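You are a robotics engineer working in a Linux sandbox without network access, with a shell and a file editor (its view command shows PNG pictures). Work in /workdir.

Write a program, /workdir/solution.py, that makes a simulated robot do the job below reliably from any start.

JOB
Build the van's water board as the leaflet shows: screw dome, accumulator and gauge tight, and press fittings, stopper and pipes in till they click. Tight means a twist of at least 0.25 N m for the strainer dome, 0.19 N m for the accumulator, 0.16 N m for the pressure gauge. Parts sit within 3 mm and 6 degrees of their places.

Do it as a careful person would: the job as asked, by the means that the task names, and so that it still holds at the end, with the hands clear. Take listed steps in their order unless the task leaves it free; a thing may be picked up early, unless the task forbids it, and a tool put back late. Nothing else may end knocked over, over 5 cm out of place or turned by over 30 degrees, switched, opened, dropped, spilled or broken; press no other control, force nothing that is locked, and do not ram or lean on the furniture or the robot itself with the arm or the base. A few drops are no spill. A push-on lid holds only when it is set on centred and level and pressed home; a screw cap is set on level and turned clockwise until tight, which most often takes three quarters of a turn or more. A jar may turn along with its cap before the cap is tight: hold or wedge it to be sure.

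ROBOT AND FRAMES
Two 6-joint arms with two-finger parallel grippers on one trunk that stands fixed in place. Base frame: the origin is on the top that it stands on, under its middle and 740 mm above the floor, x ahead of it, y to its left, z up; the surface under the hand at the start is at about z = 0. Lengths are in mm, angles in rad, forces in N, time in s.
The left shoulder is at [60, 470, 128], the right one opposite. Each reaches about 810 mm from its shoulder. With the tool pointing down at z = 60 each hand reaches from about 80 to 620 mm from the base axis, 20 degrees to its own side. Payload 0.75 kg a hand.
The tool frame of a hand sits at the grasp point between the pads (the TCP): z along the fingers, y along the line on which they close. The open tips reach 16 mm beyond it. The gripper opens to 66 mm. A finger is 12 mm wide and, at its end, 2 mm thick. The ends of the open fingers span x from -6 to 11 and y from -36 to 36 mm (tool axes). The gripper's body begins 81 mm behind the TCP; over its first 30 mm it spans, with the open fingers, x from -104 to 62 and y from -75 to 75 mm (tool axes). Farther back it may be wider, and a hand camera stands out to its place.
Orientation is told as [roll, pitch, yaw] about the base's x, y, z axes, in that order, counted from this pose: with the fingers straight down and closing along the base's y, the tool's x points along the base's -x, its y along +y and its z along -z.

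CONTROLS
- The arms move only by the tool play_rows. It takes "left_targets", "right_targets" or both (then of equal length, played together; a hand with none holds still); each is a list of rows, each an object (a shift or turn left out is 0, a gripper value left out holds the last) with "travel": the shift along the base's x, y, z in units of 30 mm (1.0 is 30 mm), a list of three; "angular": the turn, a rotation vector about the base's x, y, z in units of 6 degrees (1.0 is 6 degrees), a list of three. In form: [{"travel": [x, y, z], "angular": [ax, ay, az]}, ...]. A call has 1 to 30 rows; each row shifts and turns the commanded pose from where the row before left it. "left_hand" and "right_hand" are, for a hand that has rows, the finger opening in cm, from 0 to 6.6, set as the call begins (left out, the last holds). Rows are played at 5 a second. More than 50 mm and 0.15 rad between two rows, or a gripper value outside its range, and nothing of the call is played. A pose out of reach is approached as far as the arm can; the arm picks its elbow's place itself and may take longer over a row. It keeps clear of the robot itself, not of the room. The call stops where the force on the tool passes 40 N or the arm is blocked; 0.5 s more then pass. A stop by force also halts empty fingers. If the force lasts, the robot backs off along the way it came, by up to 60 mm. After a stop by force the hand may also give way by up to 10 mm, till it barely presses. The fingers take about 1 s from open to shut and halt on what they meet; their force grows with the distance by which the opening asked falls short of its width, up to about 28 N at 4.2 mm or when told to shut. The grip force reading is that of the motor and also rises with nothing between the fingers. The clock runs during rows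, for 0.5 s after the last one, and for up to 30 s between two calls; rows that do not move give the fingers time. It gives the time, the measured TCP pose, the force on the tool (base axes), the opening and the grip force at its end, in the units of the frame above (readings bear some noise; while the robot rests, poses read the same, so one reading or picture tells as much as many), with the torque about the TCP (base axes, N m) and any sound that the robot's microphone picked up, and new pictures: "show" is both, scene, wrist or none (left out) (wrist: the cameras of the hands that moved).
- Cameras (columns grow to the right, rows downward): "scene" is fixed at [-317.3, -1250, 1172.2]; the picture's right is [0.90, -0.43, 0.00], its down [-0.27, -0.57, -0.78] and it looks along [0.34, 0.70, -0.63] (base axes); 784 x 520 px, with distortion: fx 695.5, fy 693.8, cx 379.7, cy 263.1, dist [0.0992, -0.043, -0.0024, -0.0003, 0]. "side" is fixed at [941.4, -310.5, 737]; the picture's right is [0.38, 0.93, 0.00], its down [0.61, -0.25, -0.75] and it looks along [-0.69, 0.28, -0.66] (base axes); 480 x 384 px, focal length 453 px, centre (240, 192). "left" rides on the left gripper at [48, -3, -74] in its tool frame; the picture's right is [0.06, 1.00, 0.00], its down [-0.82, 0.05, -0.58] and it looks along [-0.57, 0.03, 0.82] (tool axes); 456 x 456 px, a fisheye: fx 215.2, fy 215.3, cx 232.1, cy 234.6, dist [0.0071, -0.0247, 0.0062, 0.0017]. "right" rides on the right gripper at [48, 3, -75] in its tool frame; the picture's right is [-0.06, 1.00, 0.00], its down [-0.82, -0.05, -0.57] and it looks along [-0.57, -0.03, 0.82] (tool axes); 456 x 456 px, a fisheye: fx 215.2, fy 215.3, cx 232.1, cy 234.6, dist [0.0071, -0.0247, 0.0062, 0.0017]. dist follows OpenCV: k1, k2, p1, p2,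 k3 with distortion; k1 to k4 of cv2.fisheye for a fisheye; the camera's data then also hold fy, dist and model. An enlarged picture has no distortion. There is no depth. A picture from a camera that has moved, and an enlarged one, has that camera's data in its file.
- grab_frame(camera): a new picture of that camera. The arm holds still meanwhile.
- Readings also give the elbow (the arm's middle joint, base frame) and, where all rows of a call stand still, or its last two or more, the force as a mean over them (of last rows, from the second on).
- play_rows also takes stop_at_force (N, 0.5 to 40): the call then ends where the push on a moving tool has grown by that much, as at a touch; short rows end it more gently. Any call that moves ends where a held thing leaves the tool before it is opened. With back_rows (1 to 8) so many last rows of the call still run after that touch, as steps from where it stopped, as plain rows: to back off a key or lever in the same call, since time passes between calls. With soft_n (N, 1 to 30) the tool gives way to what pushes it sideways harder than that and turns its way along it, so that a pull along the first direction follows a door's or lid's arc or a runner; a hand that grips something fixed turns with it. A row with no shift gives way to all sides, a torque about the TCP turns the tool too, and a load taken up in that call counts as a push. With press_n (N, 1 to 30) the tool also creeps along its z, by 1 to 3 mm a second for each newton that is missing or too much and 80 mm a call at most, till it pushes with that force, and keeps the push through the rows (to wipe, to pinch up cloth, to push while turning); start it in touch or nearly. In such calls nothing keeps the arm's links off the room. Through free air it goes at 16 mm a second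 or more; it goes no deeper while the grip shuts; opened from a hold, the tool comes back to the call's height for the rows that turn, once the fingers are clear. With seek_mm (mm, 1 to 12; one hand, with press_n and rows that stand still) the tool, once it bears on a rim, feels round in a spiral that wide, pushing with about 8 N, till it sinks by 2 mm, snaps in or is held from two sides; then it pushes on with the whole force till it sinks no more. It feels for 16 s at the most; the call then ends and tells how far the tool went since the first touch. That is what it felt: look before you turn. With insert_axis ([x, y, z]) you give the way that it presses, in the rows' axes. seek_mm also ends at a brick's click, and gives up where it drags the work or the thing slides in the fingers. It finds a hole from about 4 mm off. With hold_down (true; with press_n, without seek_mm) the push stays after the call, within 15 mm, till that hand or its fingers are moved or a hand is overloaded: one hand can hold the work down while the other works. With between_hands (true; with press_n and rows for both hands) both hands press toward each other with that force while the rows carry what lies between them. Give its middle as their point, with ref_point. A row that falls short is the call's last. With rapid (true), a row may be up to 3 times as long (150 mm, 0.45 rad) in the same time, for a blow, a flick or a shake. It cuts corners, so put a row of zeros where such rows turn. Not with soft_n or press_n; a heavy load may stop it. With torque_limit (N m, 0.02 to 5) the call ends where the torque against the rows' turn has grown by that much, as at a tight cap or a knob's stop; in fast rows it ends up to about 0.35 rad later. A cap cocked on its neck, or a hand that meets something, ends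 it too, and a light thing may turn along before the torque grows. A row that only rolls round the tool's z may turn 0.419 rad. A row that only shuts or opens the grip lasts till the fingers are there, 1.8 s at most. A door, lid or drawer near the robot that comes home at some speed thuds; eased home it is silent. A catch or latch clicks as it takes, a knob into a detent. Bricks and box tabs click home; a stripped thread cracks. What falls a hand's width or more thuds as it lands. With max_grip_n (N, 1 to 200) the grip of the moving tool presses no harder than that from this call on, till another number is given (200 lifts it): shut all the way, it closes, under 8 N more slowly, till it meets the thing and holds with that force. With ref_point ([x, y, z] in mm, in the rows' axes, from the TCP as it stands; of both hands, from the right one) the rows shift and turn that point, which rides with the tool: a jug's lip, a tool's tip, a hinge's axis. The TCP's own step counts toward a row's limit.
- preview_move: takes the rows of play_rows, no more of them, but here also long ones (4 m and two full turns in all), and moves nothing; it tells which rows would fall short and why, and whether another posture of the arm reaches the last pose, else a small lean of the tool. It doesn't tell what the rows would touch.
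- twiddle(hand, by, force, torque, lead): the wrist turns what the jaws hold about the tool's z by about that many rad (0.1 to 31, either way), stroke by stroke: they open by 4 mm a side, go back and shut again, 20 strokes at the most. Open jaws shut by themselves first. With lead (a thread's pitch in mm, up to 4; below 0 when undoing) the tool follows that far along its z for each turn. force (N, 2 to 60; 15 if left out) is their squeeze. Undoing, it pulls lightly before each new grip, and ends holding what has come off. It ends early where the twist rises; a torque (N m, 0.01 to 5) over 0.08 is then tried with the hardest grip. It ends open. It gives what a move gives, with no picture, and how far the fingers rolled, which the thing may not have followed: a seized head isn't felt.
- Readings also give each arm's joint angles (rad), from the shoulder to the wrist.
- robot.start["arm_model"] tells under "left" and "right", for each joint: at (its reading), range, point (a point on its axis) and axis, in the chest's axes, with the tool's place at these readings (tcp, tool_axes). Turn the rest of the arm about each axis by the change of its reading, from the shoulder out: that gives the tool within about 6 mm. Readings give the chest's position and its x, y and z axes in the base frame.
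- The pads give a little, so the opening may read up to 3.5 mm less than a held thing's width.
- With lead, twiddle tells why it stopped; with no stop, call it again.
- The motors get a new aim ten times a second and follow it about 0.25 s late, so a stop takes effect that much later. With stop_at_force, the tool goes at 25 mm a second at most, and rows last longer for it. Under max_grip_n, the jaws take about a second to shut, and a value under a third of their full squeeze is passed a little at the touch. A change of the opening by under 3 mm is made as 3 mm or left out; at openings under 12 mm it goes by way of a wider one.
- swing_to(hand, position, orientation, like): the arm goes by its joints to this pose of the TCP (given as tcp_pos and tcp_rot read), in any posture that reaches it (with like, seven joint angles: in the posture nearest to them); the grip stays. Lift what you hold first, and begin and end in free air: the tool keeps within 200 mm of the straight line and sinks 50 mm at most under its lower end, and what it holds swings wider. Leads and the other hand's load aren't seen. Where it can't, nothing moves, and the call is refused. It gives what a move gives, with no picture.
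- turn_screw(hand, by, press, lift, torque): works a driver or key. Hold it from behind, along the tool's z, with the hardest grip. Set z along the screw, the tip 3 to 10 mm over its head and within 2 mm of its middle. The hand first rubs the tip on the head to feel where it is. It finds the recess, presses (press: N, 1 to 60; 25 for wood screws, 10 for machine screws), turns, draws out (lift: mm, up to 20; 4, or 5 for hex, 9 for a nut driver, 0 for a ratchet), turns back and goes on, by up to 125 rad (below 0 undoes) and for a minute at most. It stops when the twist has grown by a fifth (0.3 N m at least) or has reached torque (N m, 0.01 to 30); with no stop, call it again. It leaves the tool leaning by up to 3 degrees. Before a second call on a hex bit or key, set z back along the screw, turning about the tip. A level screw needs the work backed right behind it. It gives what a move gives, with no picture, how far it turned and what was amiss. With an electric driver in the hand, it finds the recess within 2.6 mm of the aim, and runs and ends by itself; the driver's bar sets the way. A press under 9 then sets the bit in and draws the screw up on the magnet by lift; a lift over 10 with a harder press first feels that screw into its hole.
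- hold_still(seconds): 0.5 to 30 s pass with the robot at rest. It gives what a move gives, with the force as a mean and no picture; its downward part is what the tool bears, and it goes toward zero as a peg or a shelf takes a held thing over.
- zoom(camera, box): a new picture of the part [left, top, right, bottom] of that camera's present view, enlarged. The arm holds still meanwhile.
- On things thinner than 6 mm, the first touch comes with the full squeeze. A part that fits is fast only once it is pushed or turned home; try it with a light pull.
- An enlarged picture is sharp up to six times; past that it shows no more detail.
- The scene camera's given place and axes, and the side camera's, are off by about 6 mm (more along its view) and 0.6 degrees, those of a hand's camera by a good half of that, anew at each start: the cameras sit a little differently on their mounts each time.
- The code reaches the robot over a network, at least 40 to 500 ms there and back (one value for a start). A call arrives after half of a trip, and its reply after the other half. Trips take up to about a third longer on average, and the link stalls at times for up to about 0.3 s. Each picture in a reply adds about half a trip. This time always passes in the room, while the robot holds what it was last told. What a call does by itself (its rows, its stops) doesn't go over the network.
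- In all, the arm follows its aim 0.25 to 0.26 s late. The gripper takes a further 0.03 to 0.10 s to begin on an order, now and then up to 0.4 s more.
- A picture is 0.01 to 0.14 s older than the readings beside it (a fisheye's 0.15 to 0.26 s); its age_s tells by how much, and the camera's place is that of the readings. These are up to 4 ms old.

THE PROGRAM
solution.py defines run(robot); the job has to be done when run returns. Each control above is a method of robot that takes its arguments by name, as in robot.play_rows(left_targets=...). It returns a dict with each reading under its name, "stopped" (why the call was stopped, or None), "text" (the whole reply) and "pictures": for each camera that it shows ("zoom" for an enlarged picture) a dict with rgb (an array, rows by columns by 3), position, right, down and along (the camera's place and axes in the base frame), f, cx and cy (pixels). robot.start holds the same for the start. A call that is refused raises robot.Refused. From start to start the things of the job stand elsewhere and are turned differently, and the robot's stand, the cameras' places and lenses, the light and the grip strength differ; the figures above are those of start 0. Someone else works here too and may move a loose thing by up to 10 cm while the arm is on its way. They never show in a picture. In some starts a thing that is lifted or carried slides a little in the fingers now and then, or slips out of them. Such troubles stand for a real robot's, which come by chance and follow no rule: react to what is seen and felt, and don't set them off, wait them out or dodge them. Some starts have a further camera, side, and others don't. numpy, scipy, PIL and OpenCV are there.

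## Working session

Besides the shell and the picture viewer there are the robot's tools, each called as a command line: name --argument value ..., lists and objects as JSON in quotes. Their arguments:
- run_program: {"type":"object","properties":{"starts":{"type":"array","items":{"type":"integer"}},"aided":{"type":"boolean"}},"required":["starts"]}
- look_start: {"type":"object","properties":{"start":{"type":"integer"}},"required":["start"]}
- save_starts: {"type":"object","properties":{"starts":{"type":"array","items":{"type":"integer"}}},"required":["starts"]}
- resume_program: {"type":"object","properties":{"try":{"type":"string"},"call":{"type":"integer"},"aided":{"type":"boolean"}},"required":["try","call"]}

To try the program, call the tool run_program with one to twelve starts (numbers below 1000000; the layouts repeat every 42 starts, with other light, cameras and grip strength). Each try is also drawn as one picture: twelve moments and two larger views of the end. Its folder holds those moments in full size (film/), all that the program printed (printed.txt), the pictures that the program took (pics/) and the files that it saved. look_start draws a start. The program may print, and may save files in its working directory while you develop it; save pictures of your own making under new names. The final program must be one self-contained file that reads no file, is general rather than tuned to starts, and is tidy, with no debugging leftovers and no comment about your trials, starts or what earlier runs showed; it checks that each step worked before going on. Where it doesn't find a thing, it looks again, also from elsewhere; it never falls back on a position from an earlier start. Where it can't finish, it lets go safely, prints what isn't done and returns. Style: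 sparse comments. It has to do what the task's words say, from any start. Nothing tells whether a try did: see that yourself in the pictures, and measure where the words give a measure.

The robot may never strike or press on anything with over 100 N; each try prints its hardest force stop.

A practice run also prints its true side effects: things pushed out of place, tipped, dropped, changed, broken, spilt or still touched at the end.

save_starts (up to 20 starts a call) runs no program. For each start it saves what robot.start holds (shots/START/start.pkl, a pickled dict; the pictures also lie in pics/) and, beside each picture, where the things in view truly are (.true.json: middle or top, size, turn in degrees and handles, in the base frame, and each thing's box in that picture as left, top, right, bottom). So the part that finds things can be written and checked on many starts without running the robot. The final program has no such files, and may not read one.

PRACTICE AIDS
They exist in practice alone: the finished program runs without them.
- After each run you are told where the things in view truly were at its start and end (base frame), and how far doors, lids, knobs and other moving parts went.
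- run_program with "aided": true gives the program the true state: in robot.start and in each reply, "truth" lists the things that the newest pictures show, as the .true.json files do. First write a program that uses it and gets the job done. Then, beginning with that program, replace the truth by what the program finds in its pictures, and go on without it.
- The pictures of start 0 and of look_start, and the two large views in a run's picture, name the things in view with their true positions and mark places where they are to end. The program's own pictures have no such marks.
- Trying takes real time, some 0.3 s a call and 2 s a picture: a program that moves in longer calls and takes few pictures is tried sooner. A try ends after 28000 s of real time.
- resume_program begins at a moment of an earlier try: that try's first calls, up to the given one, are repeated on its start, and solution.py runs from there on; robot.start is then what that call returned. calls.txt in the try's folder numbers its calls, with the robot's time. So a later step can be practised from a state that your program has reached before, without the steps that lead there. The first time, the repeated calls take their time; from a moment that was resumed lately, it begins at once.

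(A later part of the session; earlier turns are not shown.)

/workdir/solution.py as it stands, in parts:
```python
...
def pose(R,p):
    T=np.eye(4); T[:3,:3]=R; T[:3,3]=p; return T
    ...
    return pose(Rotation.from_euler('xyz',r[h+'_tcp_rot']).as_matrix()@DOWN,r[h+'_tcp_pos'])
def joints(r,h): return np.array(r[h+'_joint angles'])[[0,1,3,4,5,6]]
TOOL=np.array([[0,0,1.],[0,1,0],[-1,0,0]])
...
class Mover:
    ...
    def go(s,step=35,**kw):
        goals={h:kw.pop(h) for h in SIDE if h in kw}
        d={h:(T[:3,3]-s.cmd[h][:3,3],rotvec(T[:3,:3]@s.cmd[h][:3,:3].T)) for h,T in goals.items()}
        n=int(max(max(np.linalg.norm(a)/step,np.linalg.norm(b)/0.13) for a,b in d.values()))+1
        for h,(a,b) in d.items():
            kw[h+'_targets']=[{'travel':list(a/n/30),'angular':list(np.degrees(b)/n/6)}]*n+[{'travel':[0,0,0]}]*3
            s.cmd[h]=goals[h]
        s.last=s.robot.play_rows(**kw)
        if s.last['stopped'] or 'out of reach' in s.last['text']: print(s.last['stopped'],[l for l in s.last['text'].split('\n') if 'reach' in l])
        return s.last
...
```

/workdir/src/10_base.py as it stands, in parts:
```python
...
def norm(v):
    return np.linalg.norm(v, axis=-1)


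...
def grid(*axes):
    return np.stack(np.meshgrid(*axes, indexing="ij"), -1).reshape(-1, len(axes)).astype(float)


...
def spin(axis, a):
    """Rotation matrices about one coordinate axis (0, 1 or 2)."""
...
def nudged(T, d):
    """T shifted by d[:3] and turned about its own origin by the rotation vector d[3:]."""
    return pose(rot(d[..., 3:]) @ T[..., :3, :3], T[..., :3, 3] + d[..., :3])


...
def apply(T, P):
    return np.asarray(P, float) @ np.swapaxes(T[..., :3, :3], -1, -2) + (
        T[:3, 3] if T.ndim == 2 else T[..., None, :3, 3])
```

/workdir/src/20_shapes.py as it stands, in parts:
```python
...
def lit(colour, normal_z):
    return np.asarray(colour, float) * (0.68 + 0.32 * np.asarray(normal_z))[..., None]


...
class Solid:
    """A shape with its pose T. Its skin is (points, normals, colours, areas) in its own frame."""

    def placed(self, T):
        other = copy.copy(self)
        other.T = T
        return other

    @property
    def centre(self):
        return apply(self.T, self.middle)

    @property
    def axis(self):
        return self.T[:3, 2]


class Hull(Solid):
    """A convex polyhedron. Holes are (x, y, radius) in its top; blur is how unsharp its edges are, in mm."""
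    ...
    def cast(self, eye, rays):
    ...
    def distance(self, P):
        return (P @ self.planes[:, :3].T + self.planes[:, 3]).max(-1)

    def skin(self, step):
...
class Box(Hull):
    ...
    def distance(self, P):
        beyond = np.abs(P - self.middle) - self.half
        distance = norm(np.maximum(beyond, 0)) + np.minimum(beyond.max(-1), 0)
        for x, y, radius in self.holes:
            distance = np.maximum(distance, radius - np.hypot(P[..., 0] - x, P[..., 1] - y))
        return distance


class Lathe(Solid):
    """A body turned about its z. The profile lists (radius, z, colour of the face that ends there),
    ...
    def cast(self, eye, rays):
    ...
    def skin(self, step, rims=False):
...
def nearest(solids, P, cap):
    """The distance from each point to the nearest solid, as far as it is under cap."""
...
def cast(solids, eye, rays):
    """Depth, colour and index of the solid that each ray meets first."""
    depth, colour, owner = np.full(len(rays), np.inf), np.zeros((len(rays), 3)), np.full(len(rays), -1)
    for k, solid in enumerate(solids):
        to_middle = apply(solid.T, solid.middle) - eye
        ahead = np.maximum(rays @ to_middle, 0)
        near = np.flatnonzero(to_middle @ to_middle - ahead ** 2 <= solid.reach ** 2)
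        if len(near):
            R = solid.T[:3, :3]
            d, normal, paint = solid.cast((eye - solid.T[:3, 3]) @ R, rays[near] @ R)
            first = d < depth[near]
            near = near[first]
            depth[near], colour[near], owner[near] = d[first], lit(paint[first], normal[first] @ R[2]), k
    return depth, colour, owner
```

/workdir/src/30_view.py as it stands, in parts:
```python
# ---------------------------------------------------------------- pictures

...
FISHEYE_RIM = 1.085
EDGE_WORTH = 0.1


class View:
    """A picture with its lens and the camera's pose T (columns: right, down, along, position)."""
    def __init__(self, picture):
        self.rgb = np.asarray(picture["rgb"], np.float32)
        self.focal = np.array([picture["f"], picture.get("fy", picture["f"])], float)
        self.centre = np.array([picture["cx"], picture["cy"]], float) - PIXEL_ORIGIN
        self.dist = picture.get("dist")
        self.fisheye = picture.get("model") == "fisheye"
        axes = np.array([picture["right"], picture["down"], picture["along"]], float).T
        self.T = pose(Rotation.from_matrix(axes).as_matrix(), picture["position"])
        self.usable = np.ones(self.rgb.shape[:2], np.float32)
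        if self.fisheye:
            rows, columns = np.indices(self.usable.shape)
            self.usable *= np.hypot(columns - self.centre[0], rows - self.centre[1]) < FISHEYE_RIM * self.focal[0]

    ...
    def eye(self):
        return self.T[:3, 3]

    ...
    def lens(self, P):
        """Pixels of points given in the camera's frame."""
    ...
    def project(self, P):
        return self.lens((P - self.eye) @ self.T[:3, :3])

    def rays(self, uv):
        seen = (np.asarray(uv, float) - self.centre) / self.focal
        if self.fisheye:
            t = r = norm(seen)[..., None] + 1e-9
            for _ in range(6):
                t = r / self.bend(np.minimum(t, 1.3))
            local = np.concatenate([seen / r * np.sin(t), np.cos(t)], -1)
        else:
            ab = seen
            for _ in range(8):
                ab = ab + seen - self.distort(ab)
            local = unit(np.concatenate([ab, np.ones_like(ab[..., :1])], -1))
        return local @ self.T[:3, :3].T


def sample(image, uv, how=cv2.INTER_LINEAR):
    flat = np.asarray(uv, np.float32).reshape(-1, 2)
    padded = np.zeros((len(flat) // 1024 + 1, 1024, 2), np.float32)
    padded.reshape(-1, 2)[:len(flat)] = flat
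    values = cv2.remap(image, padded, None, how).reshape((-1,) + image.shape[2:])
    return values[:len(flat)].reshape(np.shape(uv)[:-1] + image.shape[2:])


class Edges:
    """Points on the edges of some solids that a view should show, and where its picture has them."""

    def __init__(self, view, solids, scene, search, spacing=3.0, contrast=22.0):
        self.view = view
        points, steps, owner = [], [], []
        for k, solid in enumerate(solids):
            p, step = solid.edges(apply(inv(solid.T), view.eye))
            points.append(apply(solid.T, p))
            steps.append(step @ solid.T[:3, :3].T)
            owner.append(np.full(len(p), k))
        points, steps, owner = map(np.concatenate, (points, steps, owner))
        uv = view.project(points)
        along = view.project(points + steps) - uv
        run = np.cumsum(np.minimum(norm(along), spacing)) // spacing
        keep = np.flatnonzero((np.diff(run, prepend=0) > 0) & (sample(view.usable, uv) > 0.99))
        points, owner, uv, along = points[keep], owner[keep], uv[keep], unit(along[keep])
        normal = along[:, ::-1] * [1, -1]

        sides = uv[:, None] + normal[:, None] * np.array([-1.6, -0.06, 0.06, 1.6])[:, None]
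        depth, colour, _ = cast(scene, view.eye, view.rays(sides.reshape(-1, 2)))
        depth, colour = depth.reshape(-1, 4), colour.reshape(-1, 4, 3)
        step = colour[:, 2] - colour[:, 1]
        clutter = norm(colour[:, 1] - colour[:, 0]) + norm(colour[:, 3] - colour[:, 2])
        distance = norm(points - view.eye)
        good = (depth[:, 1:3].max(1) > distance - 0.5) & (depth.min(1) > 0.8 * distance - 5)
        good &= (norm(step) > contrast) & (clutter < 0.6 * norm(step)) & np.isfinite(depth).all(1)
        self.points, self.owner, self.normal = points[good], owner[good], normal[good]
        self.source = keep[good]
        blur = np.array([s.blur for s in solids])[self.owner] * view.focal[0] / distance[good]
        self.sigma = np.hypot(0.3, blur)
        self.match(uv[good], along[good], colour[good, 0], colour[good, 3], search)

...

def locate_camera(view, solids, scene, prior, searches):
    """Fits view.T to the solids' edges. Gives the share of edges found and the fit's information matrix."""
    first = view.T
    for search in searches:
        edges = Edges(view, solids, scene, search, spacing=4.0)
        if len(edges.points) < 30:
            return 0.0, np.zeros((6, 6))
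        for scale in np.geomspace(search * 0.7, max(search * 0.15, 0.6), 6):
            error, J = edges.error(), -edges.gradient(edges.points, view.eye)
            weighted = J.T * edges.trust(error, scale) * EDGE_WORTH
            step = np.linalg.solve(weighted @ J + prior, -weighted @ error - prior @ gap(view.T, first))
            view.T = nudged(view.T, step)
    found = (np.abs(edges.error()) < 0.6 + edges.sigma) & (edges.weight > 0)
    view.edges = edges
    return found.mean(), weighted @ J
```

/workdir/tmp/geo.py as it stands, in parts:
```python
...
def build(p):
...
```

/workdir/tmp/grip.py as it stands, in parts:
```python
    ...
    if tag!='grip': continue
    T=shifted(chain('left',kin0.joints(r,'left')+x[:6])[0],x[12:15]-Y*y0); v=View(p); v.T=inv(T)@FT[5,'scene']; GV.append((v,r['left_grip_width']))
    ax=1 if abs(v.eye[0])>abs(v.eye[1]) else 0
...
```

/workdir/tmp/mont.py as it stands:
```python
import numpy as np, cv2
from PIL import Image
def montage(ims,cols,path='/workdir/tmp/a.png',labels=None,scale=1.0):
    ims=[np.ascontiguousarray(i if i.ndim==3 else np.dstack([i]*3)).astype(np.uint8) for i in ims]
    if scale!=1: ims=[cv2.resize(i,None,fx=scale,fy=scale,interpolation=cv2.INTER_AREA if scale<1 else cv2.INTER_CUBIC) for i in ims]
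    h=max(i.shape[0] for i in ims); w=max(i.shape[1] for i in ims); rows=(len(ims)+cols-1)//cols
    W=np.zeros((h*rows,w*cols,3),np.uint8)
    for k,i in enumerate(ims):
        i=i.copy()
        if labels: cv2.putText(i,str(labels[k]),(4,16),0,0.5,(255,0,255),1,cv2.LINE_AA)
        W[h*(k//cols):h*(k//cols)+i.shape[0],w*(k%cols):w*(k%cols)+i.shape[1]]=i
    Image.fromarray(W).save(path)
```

```bash
cd /workdir && python - <<'E'
p='src/20_shapes.py'; s=open(p).read()
s=s.replace('''in its own frame."""

    def placed''','''in its own frame."""
    opacity = 1.0

    def placed''')
s=s.replace('''    for k, solid in enumerate(solids):
        to_middle = apply(solid.T, solid.middle) - eye''','''    for k, solid in sorted(enumerate(solids), key=lambda item: -item[1].opacity):
        to_middle = solid.centre - eye''')
s=s.replace('''            depth[near], colour[near], owner[near] = d[first], lit(paint[first], normal[first] @ R[2]), k
''','''            depth[near], owner[near] = d[first], k
            colour[near] += solid.opacity * (lit(paint[first], normal[first] @ R[2]) - colour[near])
''')
open(p,'w').write(s)
p='src/30_view.py'; s=open(p).read()
s=s.replace('''        return local @ self.T[:3, :3].T
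''','''        return local @ self.T[:3, :3].T

    def render(self, solids, step):
        """Depth and colour images of the solids, cast at every step-th pixel."""
        height, width = self.usable.shape
        rows, columns = (np.arange(n // step) * step + (step - 1) / 2 for n in (height, width))
        depth, colour, _ = cast(solids, self.eye, self.rays(grid(rows, columns)[:, ::-1]))
        image = np.c_[np.minimum(depth, 1e4), colour].reshape(len(rows), -1, 4).astype(np.float32)
        return (cv2.resize(image[..., 0], (width, height), interpolation=cv2.INTER_NEAREST),
                cv2.resize(image[..., 1:], (width, height)))

    def hide(self, solids):
        self.usable = self.usable * cv2.erode(np.float32(self.render(solids, 3)[0] >= 1e4), np.ones((7, 7)))

    def probes(self, scene, step):
        """Pixels that should show the kit board or its margin, with their points and colours."""
        uv = grid(*(np.arange(3, n, step) for n in self.usable.shape[::-1]))
        uv = uv[sample(self.usable, uv) > 0.99]
        rays = self.rays(uv)
        depth, colour, _ = cast(scene, self.eye, rays)
        points = self.eye + rays * np.minimum(depth, 1e4)[:, None]
        near = BOARD.distance(points) < 55
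        return uv[near], points[near], colour[near]

    def balance(self, scene):
        uv, _, colour = self.probes(scene, 9)
        if len(uv) > 20:
            gain = np.median(colour / (sample(self.rgb, uv) + 1), 0).astype(np.float32)
            self.rgb, self.white = self.rgb * gain, self.white * gain
''')
s=s.replace('''        self.focal = np''','''        self.white = np.full(3, 255.0)
        self.focal = np''')
s=s.replace('''        depth, colour = depth.reshape(-1, 4), colour.reshape(-1, 4, 3)
''','''        depth, colour = depth.reshape(-1, 4), np.minimum(colour, view.white).reshape(-1, 4, 3)
''')
s=s.replace('''def locate_camera(''','''def climb(score, mean, spread, rounds, batch):
    """Maximises a score over parameter vectors by the cross-entropy method; spread is a covariance."""
    for _ in range(rounds):
        tries = RANDOM.multivariate_normal(mean, spread, batch, check_valid="ignore")
        tries[0] = mean
        best = tries[np.argsort(-score(tries))[:batch // 7]]
        spread = 0.7 * (best - mean).T @ (best - mean) / len(best) + 0.15 * spread
        mean = best.mean(0)
    return mean


def align_camera(view, scene, spread):
    """Brings view.T near the truth by matching colours."""
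    def features(rgb):
        log = np.log(rgb + 10.0)
        light = log.mean(-1)
        return np.stack([light * 1.2, (log[..., 0] - log[..., 2]) * 2, (log[..., 1] - light) * 3], -1).astype(np.float32)

    def agreement(nudges):
        seen = sample(image, view.lens(apply(inv(nudged(view.T, nudges)), points)))
        valid, error = seen[..., 3] > 0.99, seen[..., :3] - features(colour)
        error -= ((error * valid[..., None]).sum(1) / (valid.sum(1)[:, None] + 1))[:, None]
        return (valid / (1 + (error ** 2).sum(-1) / 0.09)).sum(1) / (valid.sum(1) + 0.1 * len(points))

    _, points, colour = view.probes(scene, 7)
    image = np.dstack([features(cv2.GaussianBlur(view.rgb, (0, 0), 2)), view.usable])
    if len(points) > 50:
        view.T = nudged(view.T, climb(agreement, np.zeros(6), spread, 10, 200))


def locate_camera(''')
s=s.replace("EDGE_WORTH = 0.1\n","EDGE_WORTH = 0.1\nRANDOM = np.random.default_rng(0)\n")
open(p,'w').write(s)
E
cat > src/60_arm.py <<'E'
# ---------------------------------------------------------------- the arms

UPPER_ARM, FOREARM, HAND = np.array([59.55, 0, 300]), 300.0, 199.8
FLANGE = np.array([[0, 0, 1.0], [0, 1, 0], [-1, 0, 0]])
DOWN = np.diag([-1.0, 1.0, -1.0])
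JOINT_LOW = np.array([-1.6, -1.7, 0.27, -2.8, 0.28, -2.95])
JOINT_HIGH = np.array([2.4, 1.18, 2.85, 2.8, 2.12, 2.95])
OPEN = 66.0
# Expected size of the model's errors: joint zeros, sag of three joints, place of the base, camera mount.
ERROR_SPREAD = np.r_[[0.05] * 6, [0.015] * 3, 10, 50, 3, [3] * 3, [0.007] * 3]
MODEL_NOISE = np.r_[[0.6] * 3, [0.002] * 3]

FINGER = Hull([(x, y, z) for z, xs, ys in ((16.5, (-3.5, 8), (0, 2)), (-35, (-23, 22), (4, 26)),
                                           (-50, (-29, 29), (5.4, 27.5)), (-75, (-20, 20), (6, 27.5)))
               for x in xs for y in ys], BLACK)
PALM = [Box((-20, 20), (-76, 76), (-99, -62), BLACK), Box((-38, 20), (-25, 25), (-135, -86), BLACK),
        Hull([(x, y, z) for x, z in ((-103, -96), (-117, -116), (-117, -140), (-30, -140), (-30, -118), (-62, -113))
              for y in (-24, 24)], BLACK)]
CAMERA_BOX = Box((41, 62), (-11, 11), (-125, -73), BLACK)
HAND_HUB = Lathe([(0, -215), (38, -215, BLACK), (38, -130, BLACK), (0, -130, BLACK)])
LINK = Lathe([(0, -30), (50, -30, BLACK), (50, 330, BLACK), (0, 330, BLACK)])
FOOT = Lathe([(115, 0), (115, 22, BLACK), (72, 22, BLACK), (72, 150, BLACK), (0, 150, BLACK)])
MAST = Lathe([(52, 0), (52, 50, GREY), (35, 50, GREY), (35, 130, BLACK), (0, 130, BLACK)])
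POLE = Lathe([(35, 0), (35, 800, BLACK)])


def dots(hull, step):
    return np.r_[hull.skin(step)[0], hull.lines[0][::int(step)], hull.points]


FINGER_DOTS = np.r_[[p for p in dots(FINGER, 3) if p[2] > 6], [p for p in dots(FINGER, 9) if p[2] > -62]]
PALM_DOTS = np.concatenate([dots(solid, 14) for solid in PALM + [CAMERA_BOX]])


def aim(place, heading, tilt=0.0, roll=0.0):
    """A tool pose that points down, but leans by tilt toward the heading."""
    return pose(spin(2, heading) @ spin(1, -np.asarray(tilt)) @ DOWN @ spin(2, roll), place)


def jaws(width):
    return pose(np.eye(3), Y * width / 2), pose(np.diag([1, -1, 1]), -Y * width / 2)


class Trouble(Exception):
    """A step did not go as planned."""


class Arm:
    """One arm. Joint angles are always as read; tool() and solve() allow for the errors found so far."""

    def __init__(self, robot, name, state):
        self.robot, self.name, self.state = robot, name, state
        self.sign = -1 if name == "left" else 1
        self.errors = np.zeros(len(ERROR_SPREAD))
        self.doubt = np.diag(ERROR_SPREAD ** 2)
        self.sightings = []
        self.held = self.hold = None
        self.mount = inv(self.read_pose()) @ View(robot.start["pictures"][name]).T

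    def read(self, what):
        return np.array(self.state[f"{self.name}_{what}"], float)

    def read_pose(self):
        return pose(Rotation.from_euler("xyz", self.read("tcp_rot")).as_matrix() @ DOWN, self.read("tcp_pos"))

    @property
    def q(self):
        return self.read("joint angles")[[0, 1, 3, 4, 5, 6]]

    @property
    def width(self):
        return float(self.read("grip_width"))

    @property
    def T(self):
        return self.tool(self.q)

    @property
    def shoulder(self):
        return [60, -470 * self.sign, 128] + self.errors[9:12]

    def heading(self, place):
        return np.arctan2(place[1] - self.shoulder[1], place[0] - self.shoulder[0])

    @staticmethod
    def offsets(q, errors):
        pitch = q[..., 1] + q[..., 2] - np.pi / 2
        hand = np.cos(pitch) * np.cos(q[..., 4]) - np.sin(pitch) * np.sin(q[..., 4]) * np.cos(q[..., 3])
        wrist = np.cos(pitch) * np.cos(q[..., 4]) * np.cos(q[..., 3]) - np.sin(pitch) * np.sin(q[..., 4])
        elbow = np.cos(pitch) + 0.2 * hand
        loads = np.stack([np.sin(q[..., 1] + 0.2) + 0.6 * elbow, elbow, 0.3 * wrist], -1)
        return errors[..., :6] + (loads * errors[..., 6:9]) @ np.eye(6)[[1, 2, 4]]

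    def chain(self, q, errors):
        """The tool's pose and the elbow's place."""
        q = q + self.offsets(q, errors)
        R = spin(2, self.sign * q[..., 0]) @ spin(1, q[..., 1])
        elbow = [60, -470 * self.sign, 128] + errors[..., 9:12] + R @ UPPER_ARM
        R = R @ spin(1, q[..., 2] - np.pi / 2)
        wrist = elbow + R[..., 0] * FOREARM
        R = R @ spin(0, self.sign * q[..., 3]) @ spin(1, q[..., 4]) @ spin(0, self.sign * q[..., 5])
        return pose(R @ FLANGE, wrist + R[..., 0] * HAND), elbow

    def tool(self, q):
        return self.chain(q, self.errors)[0]

    def nominal(self, q):
        return self.chain(q, np.zeros_like(self.errors))[0]

    def lens_mount(self, errors):
        return nudged(self.mount, errors[..., 12:])

    def solve(self, T):
        """Joint angles for tool poses, and how far they stay within their ranges (below 0: out of reach)."""
        wrist = T[..., :3, 3] - HAND * T[..., :3, 2] - self.shoulder
        upper, crook = norm(UPPER_ARM), np.arctan2(UPPER_ARM[0], UPPER_ARM[2])
        heading = np.arctan2(wrist[..., 1], wrist[..., 0])
        bend = np.arccos(np.clip((norm(wrist) ** 2 - upper ** 2 - FOREARM ** 2) / (2 * upper * FOREARM), -1, 1))
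        lean = (np.arctan2(norm(wrist[..., :2]), wrist[..., 2])
                - np.arctan2(FOREARM * np.sin(bend), upper + FOREARM * np.cos(bend)))
        M = spin(1, np.pi / 2 - lean - bend) @ spin(2, -heading) @ T[..., :3, :3] @ FLANGE.T
        q = np.stack([self.sign * heading, lean - crook, bend + crook, self.sign * np.arctan2(M[..., 1, 0], -M[..., 2, 0]),
                      np.arccos(np.clip(M[..., 0, 0], -1, 1)), self.sign * np.arctan2(M[..., 0, 1], M[..., 0, 2])], -1)
        q = q - self.offsets(q - self.errors[:6], self.errors)
        return q, np.minimum(q - JOINT_LOW, JOINT_HIGH - q).min(-1)

    def camera(self, q):
        """The camera's poses at these joint angles, and their change with each of the model's errors."""
        trials = (self.errors + 1e-3 * np.r_[np.zeros((1, len(self.errors))), np.diag(ERROR_SPREAD)])[:, None]
        poses = self.chain(q, trials)[0] @ self.lens_mount(trials)
        return poses[0], np.moveaxis(gap(poses[1:], poses[0]), 0, -1) / (1e-3 * ERROR_SPREAD)

    def calibrate(self, T, information):
        """Refits the model to all camera poses seen so far, most closely to those near the present posture."""
        self.sightings.append((self.q, T, inv(information + 1e-6 * np.eye(6))))
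        q, seen, blur = map(np.array, zip(*self.sightings))
        remoteness = 1.5 - 1.3 * np.exp(-norm(q - q[-1]) / 0.4 - np.arange(len(q))[::-1] / 8)
        weights = inv(blur + remoteness[:, None, None] ** 2 * np.diag(MODEL_NOISE ** 2))
        for round_ in range(5):
            model, J = self.camera(q)
            miss = gap(seen, model)
            misfit = np.einsum("ni,nij,nj->n", miss, weights, miss) * (round_ > 1)
            weighted = np.swapaxes(J, 1, 2) @ weights / (1 + misfit / 40)[:, None, None]
            self.doubt = inv((weighted @ J).sum(0) + np.diag(ERROR_SPREAD ** -2))
            self.errors += self.doubt @ (np.einsum("nij,nj->i", weighted, miss) - self.errors / ERROR_SPREAD ** 2)

    def hand_solids(self):
        return [FINGER.placed(self.T @ jaw) for jaw in jaws(self.width)] + [solid.placed(self.T) for solid in PALM]

    def link_solids(self):
        T, elbow = self.chain(self.q, self.errors)
        wrist = T[:3, 3] - HAND * T[:3, 2]
        return [LINK.placed(at(self.shoulder, elbow - self.shoulder)), LINK.placed(at(elbow, wrist - elbow))]

    def solids(self):
        return self.hand_solids() + self.link_solids() + [CAMERA_BOX.placed(self.T), HAND_HUB.placed(self.T)]

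    def clearance(self, q, width, obstacles, cap, load=None):
        """The least gap, up to cap, between the obstacles and the arm with its load (points in the tool frame)."""
        T, elbow = self.chain(q, self.errors)
        wrist = T[:, :3, 3] - HAND * T[:, :3, 2]
        fine = np.concatenate([apply(jaw, FINGER_DOTS) for jaw in jaws(width)] + ([] if load is None else [load]))
        share = np.linspace(0, 1, 8)[:, None]
        bones = np.concatenate([elbow[:, None] + share * (wrist - elbow)[:, None], apply(T, Z * [[-145], [-172]])], 1)
        return np.min([nearest(obstacles, points, cap + margin).min(1) - margin
                       for points, margin in ((apply(T, fine), 0), (apply(T, PALM_DOTS), 4), (bones, 45))], 0)

    def call(self, control, **arguments):
        self.state.update(getattr(self.robot, control)(**arguments))
        if self.held:
            self.held.T = self.T @ self.hold
        return self.state["stopped"]

    def play(self, nudges, still=0, width=None, **options):
        """Plays rows, given as nudges in the frame of the readings. Gives the reason if it was stopped."""
        rows = [{"travel": (d[:3] / 30).tolist(), "angular": (np.degrees(d[3:]) / 6).tolist()}
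                for d in [*nudges, *np.zeros((still, 6))]]
        if width is not None:
            options[f"{self.name}_hand"] = float(np.clip(width, 0, OPEN)) / 10
        for first in range(0, len(rows), 30):
            if self.call("play_rows", **{f"{self.name}_targets": rows[first:first + 30]}, **options):
                break
        return self.state["stopped"]

    def rows_through(self, stations, step):
        """Rows of at most step mm that lead from the present joint angles through the stations."""
        stations = np.array([self.q, *stations])
        fine = np.concatenate([np.linspace(a, b, 40) for a, b in zip(stations, stations[1:])])
        poses = self.nominal(fine)
        moves = gap(poses[1:], poses[:-1])
        effort = np.r_[0, np.cumsum(np.max([norm(moves[:, :3]) / step, norm(moves[:, 3:]) / 0.14,
                                            np.abs(np.diff(fine, axis=0)).max(1) / 0.25], 0))]
        marks = np.linspace(0, effort[-1], int(effort[-1]) + 2)
        poses = self.nominal(np.stack([np.interp(marks, effort, joint) for joint in fine.T], 1))
        return gap(poses[1:], poses[:-1])

    def follow(self, stations, step=40, **options):
        stopped = self.play(self.rows_through(stations, step), still=2, **options)
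        if stopped and "stop_at_force" not in options:
            raise Trouble(f"the {self.name} arm was stopped: {stopped}")
        return stopped

    def glide(self, T, step=15, **options):
        """Moves the tool to T in a straight line."""
        way = gap(T, self.T)
        share = np.linspace(0, 1, int(norm(way[:3]) / 15 + norm(way[3:]) / 0.1) + 2)[1:, None]
        return self.follow(self.solve(nudged(self.T, share * way))[0], step, **options)

    def settle(self, T, within=1.0, point=(0, 0, 0), tries=4):
        """Takes up the joints' lag until that point of the tool is within so many mm of where T has it."""
        goal = self.nominal(self.solve(T)[0])
        for _ in range(tries):
            if norm(apply(T, point) - apply(self.T, point)) < within and norm(gap(T, self.T)[3:]) < 0.015 * within:
                break
            way = gap(goal, self.nominal(self.q))
            self.play([way * min(0.8, 25 / norm(way[:3]), 0.12 / norm(way[3:]))], still=2)


E
cat > src/70_cell.py <<'E'
# ---------------------------------------------------------------- the work cell

LEAFLET = Hull([(x, y, z) for x, z in ((0, 0), (135, 266), (140, 266), (193, 0)) for y in (-210, 210)], WHITE, blur=1.0)
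ANY_LEAFLET = Hull([(x, y, z) for x, z in ((480, 0), (615, 266), (735, 266), (735, 0)) for y in (-400, 400)], WHITE)


class Cell:
    """What is known about the bench, and the moves and looks that keep to it."""

    def __init__(self, robot):
        self.robot = robot
        self.state = dict(robot.start)
        self.arms = [Arm(robot, name, self.state) for name in ("left", "right")]
        self.parts = {part.name: part for part in kit()}
        self.leaflet = None

    def other(self, arm):
        return self.arms[arm is self.arms[0]]

    def fixtures(self):
        mast = np.mean([arm.errors[9:12] for arm in self.arms], 0) * [1, 1, 0]
        return ([FOOT.placed(at(arm.shoulder * [1, 1, 0])) for arm in self.arms]
                + [MAST.placed(at(mast)), POLE.placed(at(mast + Z * 60, (-0.35, 0, 1)))])

    def known(self, but=()):
        return [part for part in self.parts.values() if part.T is not None and part not in but]

    def scene(self, but=()):
        return SCENERY + self.fixtures() + self.known(but) + ([self.leaflet] if self.leaflet else [])

    def obstacles(self, but=()):
        return GROUND + [WALL, self.leaflet or ANY_LEAFLET] + self.fixtures() + self.known(but)

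    def look(self, arm, picture=None):
        """A picture from the arm's camera, placed by the board's edges; it also improves the arm's model."""
        view = View(picture or self.robot.grab_frame(camera=arm.name)["pictures"][arm.name])
        (expected,), (J,) = arm.camera(arm.q[None])
        doubt = J @ arm.doubt @ J.T + np.diag((2 * MODEL_NOISE) ** 2)
        view.T = expected
        view.hide(arm.hand_solids() + arm.link_solids() + self.other(arm).solids())
        scene = self.scene()
        unsure = np.trace(doubt[:3, :3]) + 250 ** 2 * np.trace(doubt[3:, 3:]) > 5 ** 2
        for widen in (1, 2, 1) if unsure else (0, 16):
            view.T = expected
            if widen:
                align_camera(view, scene, doubt * widen)
            view.balance(scene)
            view.share, information = locate_camera(view, LANDMARKS, scene, inv(doubt * max(widen, 4)),
                                                    (10, 6, 3, 2) if widen else (5, 2))
            if view.share > 0.55:
                arm.calibrate(view.T, information)
                break
        view.T = arm.camera(arm.q[None])[0][0]
        if arm.held:
            arm.held.T = arm.T @ arm.hold
        return view

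    def route(self, arm, goal):
        """Joint stations that lead the arm to the goal clear of everything, or None."""
        obstacles = self.obstacles(but=[arm.held]) + self.other(arm).solids()
        load = apply(arm.hold, arm.held.shell) if arm.held else None
        start = arm.q
        ends = arm.clearance(np.array([start, goal]), arm.width, obstacles, 25, load)

        def free(stations):
            stations = [start, *stations]
            way = np.concatenate([np.linspace(a, b, int(norm((b - a) * [30, 30, 25, 12, 12, 7])) + 2)
                                  for a, b in zip(stations, stations[1:])])
            places = arm.tool(way)[:, :3, 3]
            need = np.minimum(20, np.min([end - 1 + 0.15 * norm(places - p) for end, p in zip(ends, places[[0, -1]])], 0))
            return all((arm.clearance(way[k::4], arm.width, obstacles, 21, load) >= need[k::4]).all()
                       for k in range(min(4, len(way))))

        def raised(q, by):
            return q + by * np.array([0, -1, 0, 0, 0, 0])

        plans = [[goal]] + [[raised(start, a), raised(goal, b), goal]
                            for a, b in sorted(itertools.product((0, 0.15, 0.3, 0.5), repeat=2), key=sum)[1:]]
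        for spread in np.linspace(0.1, 0.7, 80):
            shares = np.sort(RANDOM.uniform(-0.2, 1.2, (2, 6)).clip(0, 1), axis=0)
            detour = start + shares * (goal - start) + RANDOM.normal(0, spread, (2, 6)) * [0.5, 0.5, 0.5, 1, 1, 0]
            plans.append([*np.clip(raised(detour, spread), JOINT_LOW, JOINT_HIGH), goal])
        return next(filter(free, plans), None)

    def travel(self, arm, goal):
        for _ in range(3):
            stations = self.route(arm, goal)
            if stations is None:
                raise Trouble(f"no clear way for the {arm.name} arm")
            arm.follow(stations, step=30 if arm.held else 42)
            if np.abs(arm.q - goal).max() < 0.25 and norm(gap(arm.T, arm.tool(goal))[:3]) < 25:
                return
        raise Trouble(f"the {arm.name} arm does not get there")

    def park(self, arm):
        home = np.array([-0.1, -0.25, 1.5, 0, 1.7, arm.q[5]])
        if np.abs(arm.q - home).max() > 0.25:
            self.travel(arm, home)


E
cat > build.sh <<'E'
#!/bin/bash
# usage: build.sh [extra files appended]
cd /workdir
cat src/[0-9]*.py "$@" > solution.py
python -m py_compile solution.py && rm -rf __pycache__
E
chmod +x build.sh
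cat > tmp/x_survey.py <<'E'
import pickle,time
def pack(v):
    v=copy.copy(v); v.rgb=np.uint8(np.round(v.rgb*255/v.white)); v.usable=np.uint8(v.usable); d=dict(v.__dict__); d.pop('edges',None); return d
def run(robot):
    np.set_printoptions(linewidth=200,suppress=True,precision=3)
    c=Cell(robot); V=[]; F=open('dbg.txt','w')
    def look(a,p=None):
        t=time.process_time(); e=a.camera(a.q[None])[0][0]; v=c.look(a,p); V.append(pack(v))
        print(a.name,round(v.share,2),gap(v.T,e),a.errors[9:12],round(time.process_time()-t,2),c.state['t'],file=F,flush=True)
    for a in c.arms: look(a,robot.start['pictures'][a.name])
    c.park(c.arms[1]); look(c.arms[1])
    for a in c.arms:
        for x,y,z,tilt,roll in [(340,90,210,0.25,0.9),(190,130,200,0,-0.5),(230,300,190,-0.25,0.7),(490,250,230,0.2,-1.2),(470,440,210,0,1.5),(290,430,190,-0.1,0)][::-a.sign]:
            p=np.array([x,-a.sign*y,z]); q,ok=a.solve(aim(p,a.heading(p),tilt,-a.sign*roll))
            t=time.process_time()
            try: c.travel(a,q)
            except Trouble as e: print(e,p); continue
            print('   ',round(ok,2),a.q-q,round(time.process_time()-t,2),file=F)
            look(a)
    pickle.dump((V,[a.errors for a in c.arms]),open('views.pkl','wb'))
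    print([int(v['share']*100) for v in V],c.state['t'])
E
./build.sh tmp/x_survey.py
cat > tmp/dev.py <<'E'
import os; os.environ['OMP_NUM_THREADS']='1'; os.environ['OPENBLAS_NUM_THREADS']='1'
import sys,pickle,time,glob; sys.path[:0]=['/workdir/tmp']
for _f in sorted(glob.glob('/workdir/src/[0-9]*.py')): exec(compile(open(_f).read(),_f,'exec'))
from mont import montage
cv2.setNumThreads(1)
np.set_printoptions(linewidth=200,suppress=True,precision=2)
def unpack(d):
    v=View.__new__(View); v.__dict__.update(d); v.rgb=np.float32(v.rgb*v.white/255); v.usable=np.float32(v.usable); return v
class FakeRobot:
    class Refused(Exception): pass
    def __init__(s,n): s.start=pickle.load(open(f'/workdir/shots/{n}/start.pkl','rb'))
def outline(view,solids,scene=None,scale=1,mask=True,im=None):
    if im is None:
        im=np.clip(view.rgb+(1-view.usable[...,None])*[0,30,0]*mask,0,255).astype(np.uint8)
        im=cv2.resize(im,None,fx=scale,fy=scale,interpolation=cv2.INTER_CUBIC)
    if not solids: return im
    e=Edges(view,solids,scene or SCENERY+solids,2,spacing=3,contrast=10)
    for (u,v),er,w in zip(view.project(e.points),e.error(),e.weight):
        c=(255,0,0) if w<=0 else (0,255,0) if abs(er)<.8 else (255,0,255)
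        cv2.circle(im,(int(((u+.5)*scale-.5)*16),int(((v+.5)*scale-.5)*16)),10,c,-1,cv2.LINE_AA,4)
    return im
E
cat > tmp/t1.py <<'E'
from dev import *
ims=[]
for s in range(42):
    r=FakeRobot(s); c=Cell(r); o=[]
    for a in c.arms:
        t=time.time(); v=c.look(a,r.start['pictures'][a.name]); o.append((round(float(v.share),2),int(a.errors[10]),round(time.time()-t,1)))
        if v.share<.6 or s==0: ims.append(outline(v,LANDMARKS,SCENERY))
    print(s,o,end='; ')
montage(ims[:6],3)
E
python tmp/t1.py
```

```text
0 [(0.84, 28, 0.6), (0.88, 19, 0.6)]; 1 [(0.83, 15, 0.6), (0.9, 28, 0.5)]; 2 [(0.83, 28, 0.6), (0.88, 23, 0.5)]; 3 [(0.82, 22, 0.6), (0.83, 21, 0.5)]; 4 [(0.85, 30, 0.5), (0.85, 15, 0.5)]; 5 [(0.93, 20, 0.4), (0.91, 14, 0.5)]; 6 [(0.85, 27, 0.5), (0.88, 8, 0.4)]; 7 [(0.87, 27, 0.5), (0.9, 18, 0.4)]; 8 [(0.85, 17, 0.5), (0.86, 27, 0.5)]; 9 [(0.93, 12, 0.5), (0.9, 12, 0.5)]; 10 [(0.83, 34, 0.5), (0.89, 23, 0.5)]; 11 [(0.83, 17, 0.5), (0.89, 19, 0.5)]; 12 [(0.84, 72, 0.5), (0.88, 61, 0.4)]; 13 [(0.81, 18, 0.5), (0.89, 12, 0.4)]; 14 [(0.86, 16, 0.5), (0.89, 19, 0.5)]; 15 [(0.82, 18, 0.5), (0.85, 17, 0.5)]; 16 [(0.83, 26, 0.5), (0.86, 24, 0.5)]; 17 [(0.86, -24, 0.5), (0.81, -22, 0.5)]; 18 [(0.85, 20, 0.5), (0.89, 17, 0.5)]; 19 [(0.85, 24, 0.5), (0.9, 31, 0.5)]; 20 [(0.89, -20, 0.5), (0.85, -35, 0.6)]; 21 [(0.88, 27, 0.6), (0.88, 28, 0.5)]; 22 [(0.81, 11, 0.6), (0.78, 28, 0.5)]; 23 [(0.82, 26, 0.6), (0.9, 17, 0.5)]; 24 [(0.88, 18, 0.6), (0.9, 15, 0.5)]; 25 [(0.86, 25, 0.6), (0.92, 13, 0.6)]; 26 [(0.92, 26, 0.5), (0.86, 26, 0.5)]; 27 [(0.82, 26, 0.5), (0.84, 16, 0.5)]; 28 [(0.9, 23, 0.5), (0.91, 30, 0.5)]; 29 [(0.85, 19, 0.5), (0.86, 13, 0.5)]; 30 [(0.84, 25, 0.6), (0.84, 13, 0.5)]; 31 [(0.94, 71, 0.5), (0.83, 67, 0.5)]; 32 [(0.79, 11, 0.6), (0.86, 12, 0.5)]; 33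 [(0.82, -26, 0.5), (0.92, -33, 0.6)]; 34 [(0.83, 22, 0.6), (0.86, 20, 0.5)]; 35 [(0.84, 13, 0.6), (0.86, 12, 0.6)]; 36 [(0.79, -32, 0.6), (0.83, -26, 0.6)]; 37 [(0.82, 18, 0.6), (0.83, 20, 0.5)]; 38 [(0.82, 14, 0.6), (0.86, 26, 0.5)]; 39 [(0.85, 18, 0.6), (0.9, 22, 0.6)]; 40 [(0.8, 19, 0.6), (0.85, 22, 0.6)]; 41 [(0.83, 23, 0.6), (0.82, 26, 0.5)]; 
```

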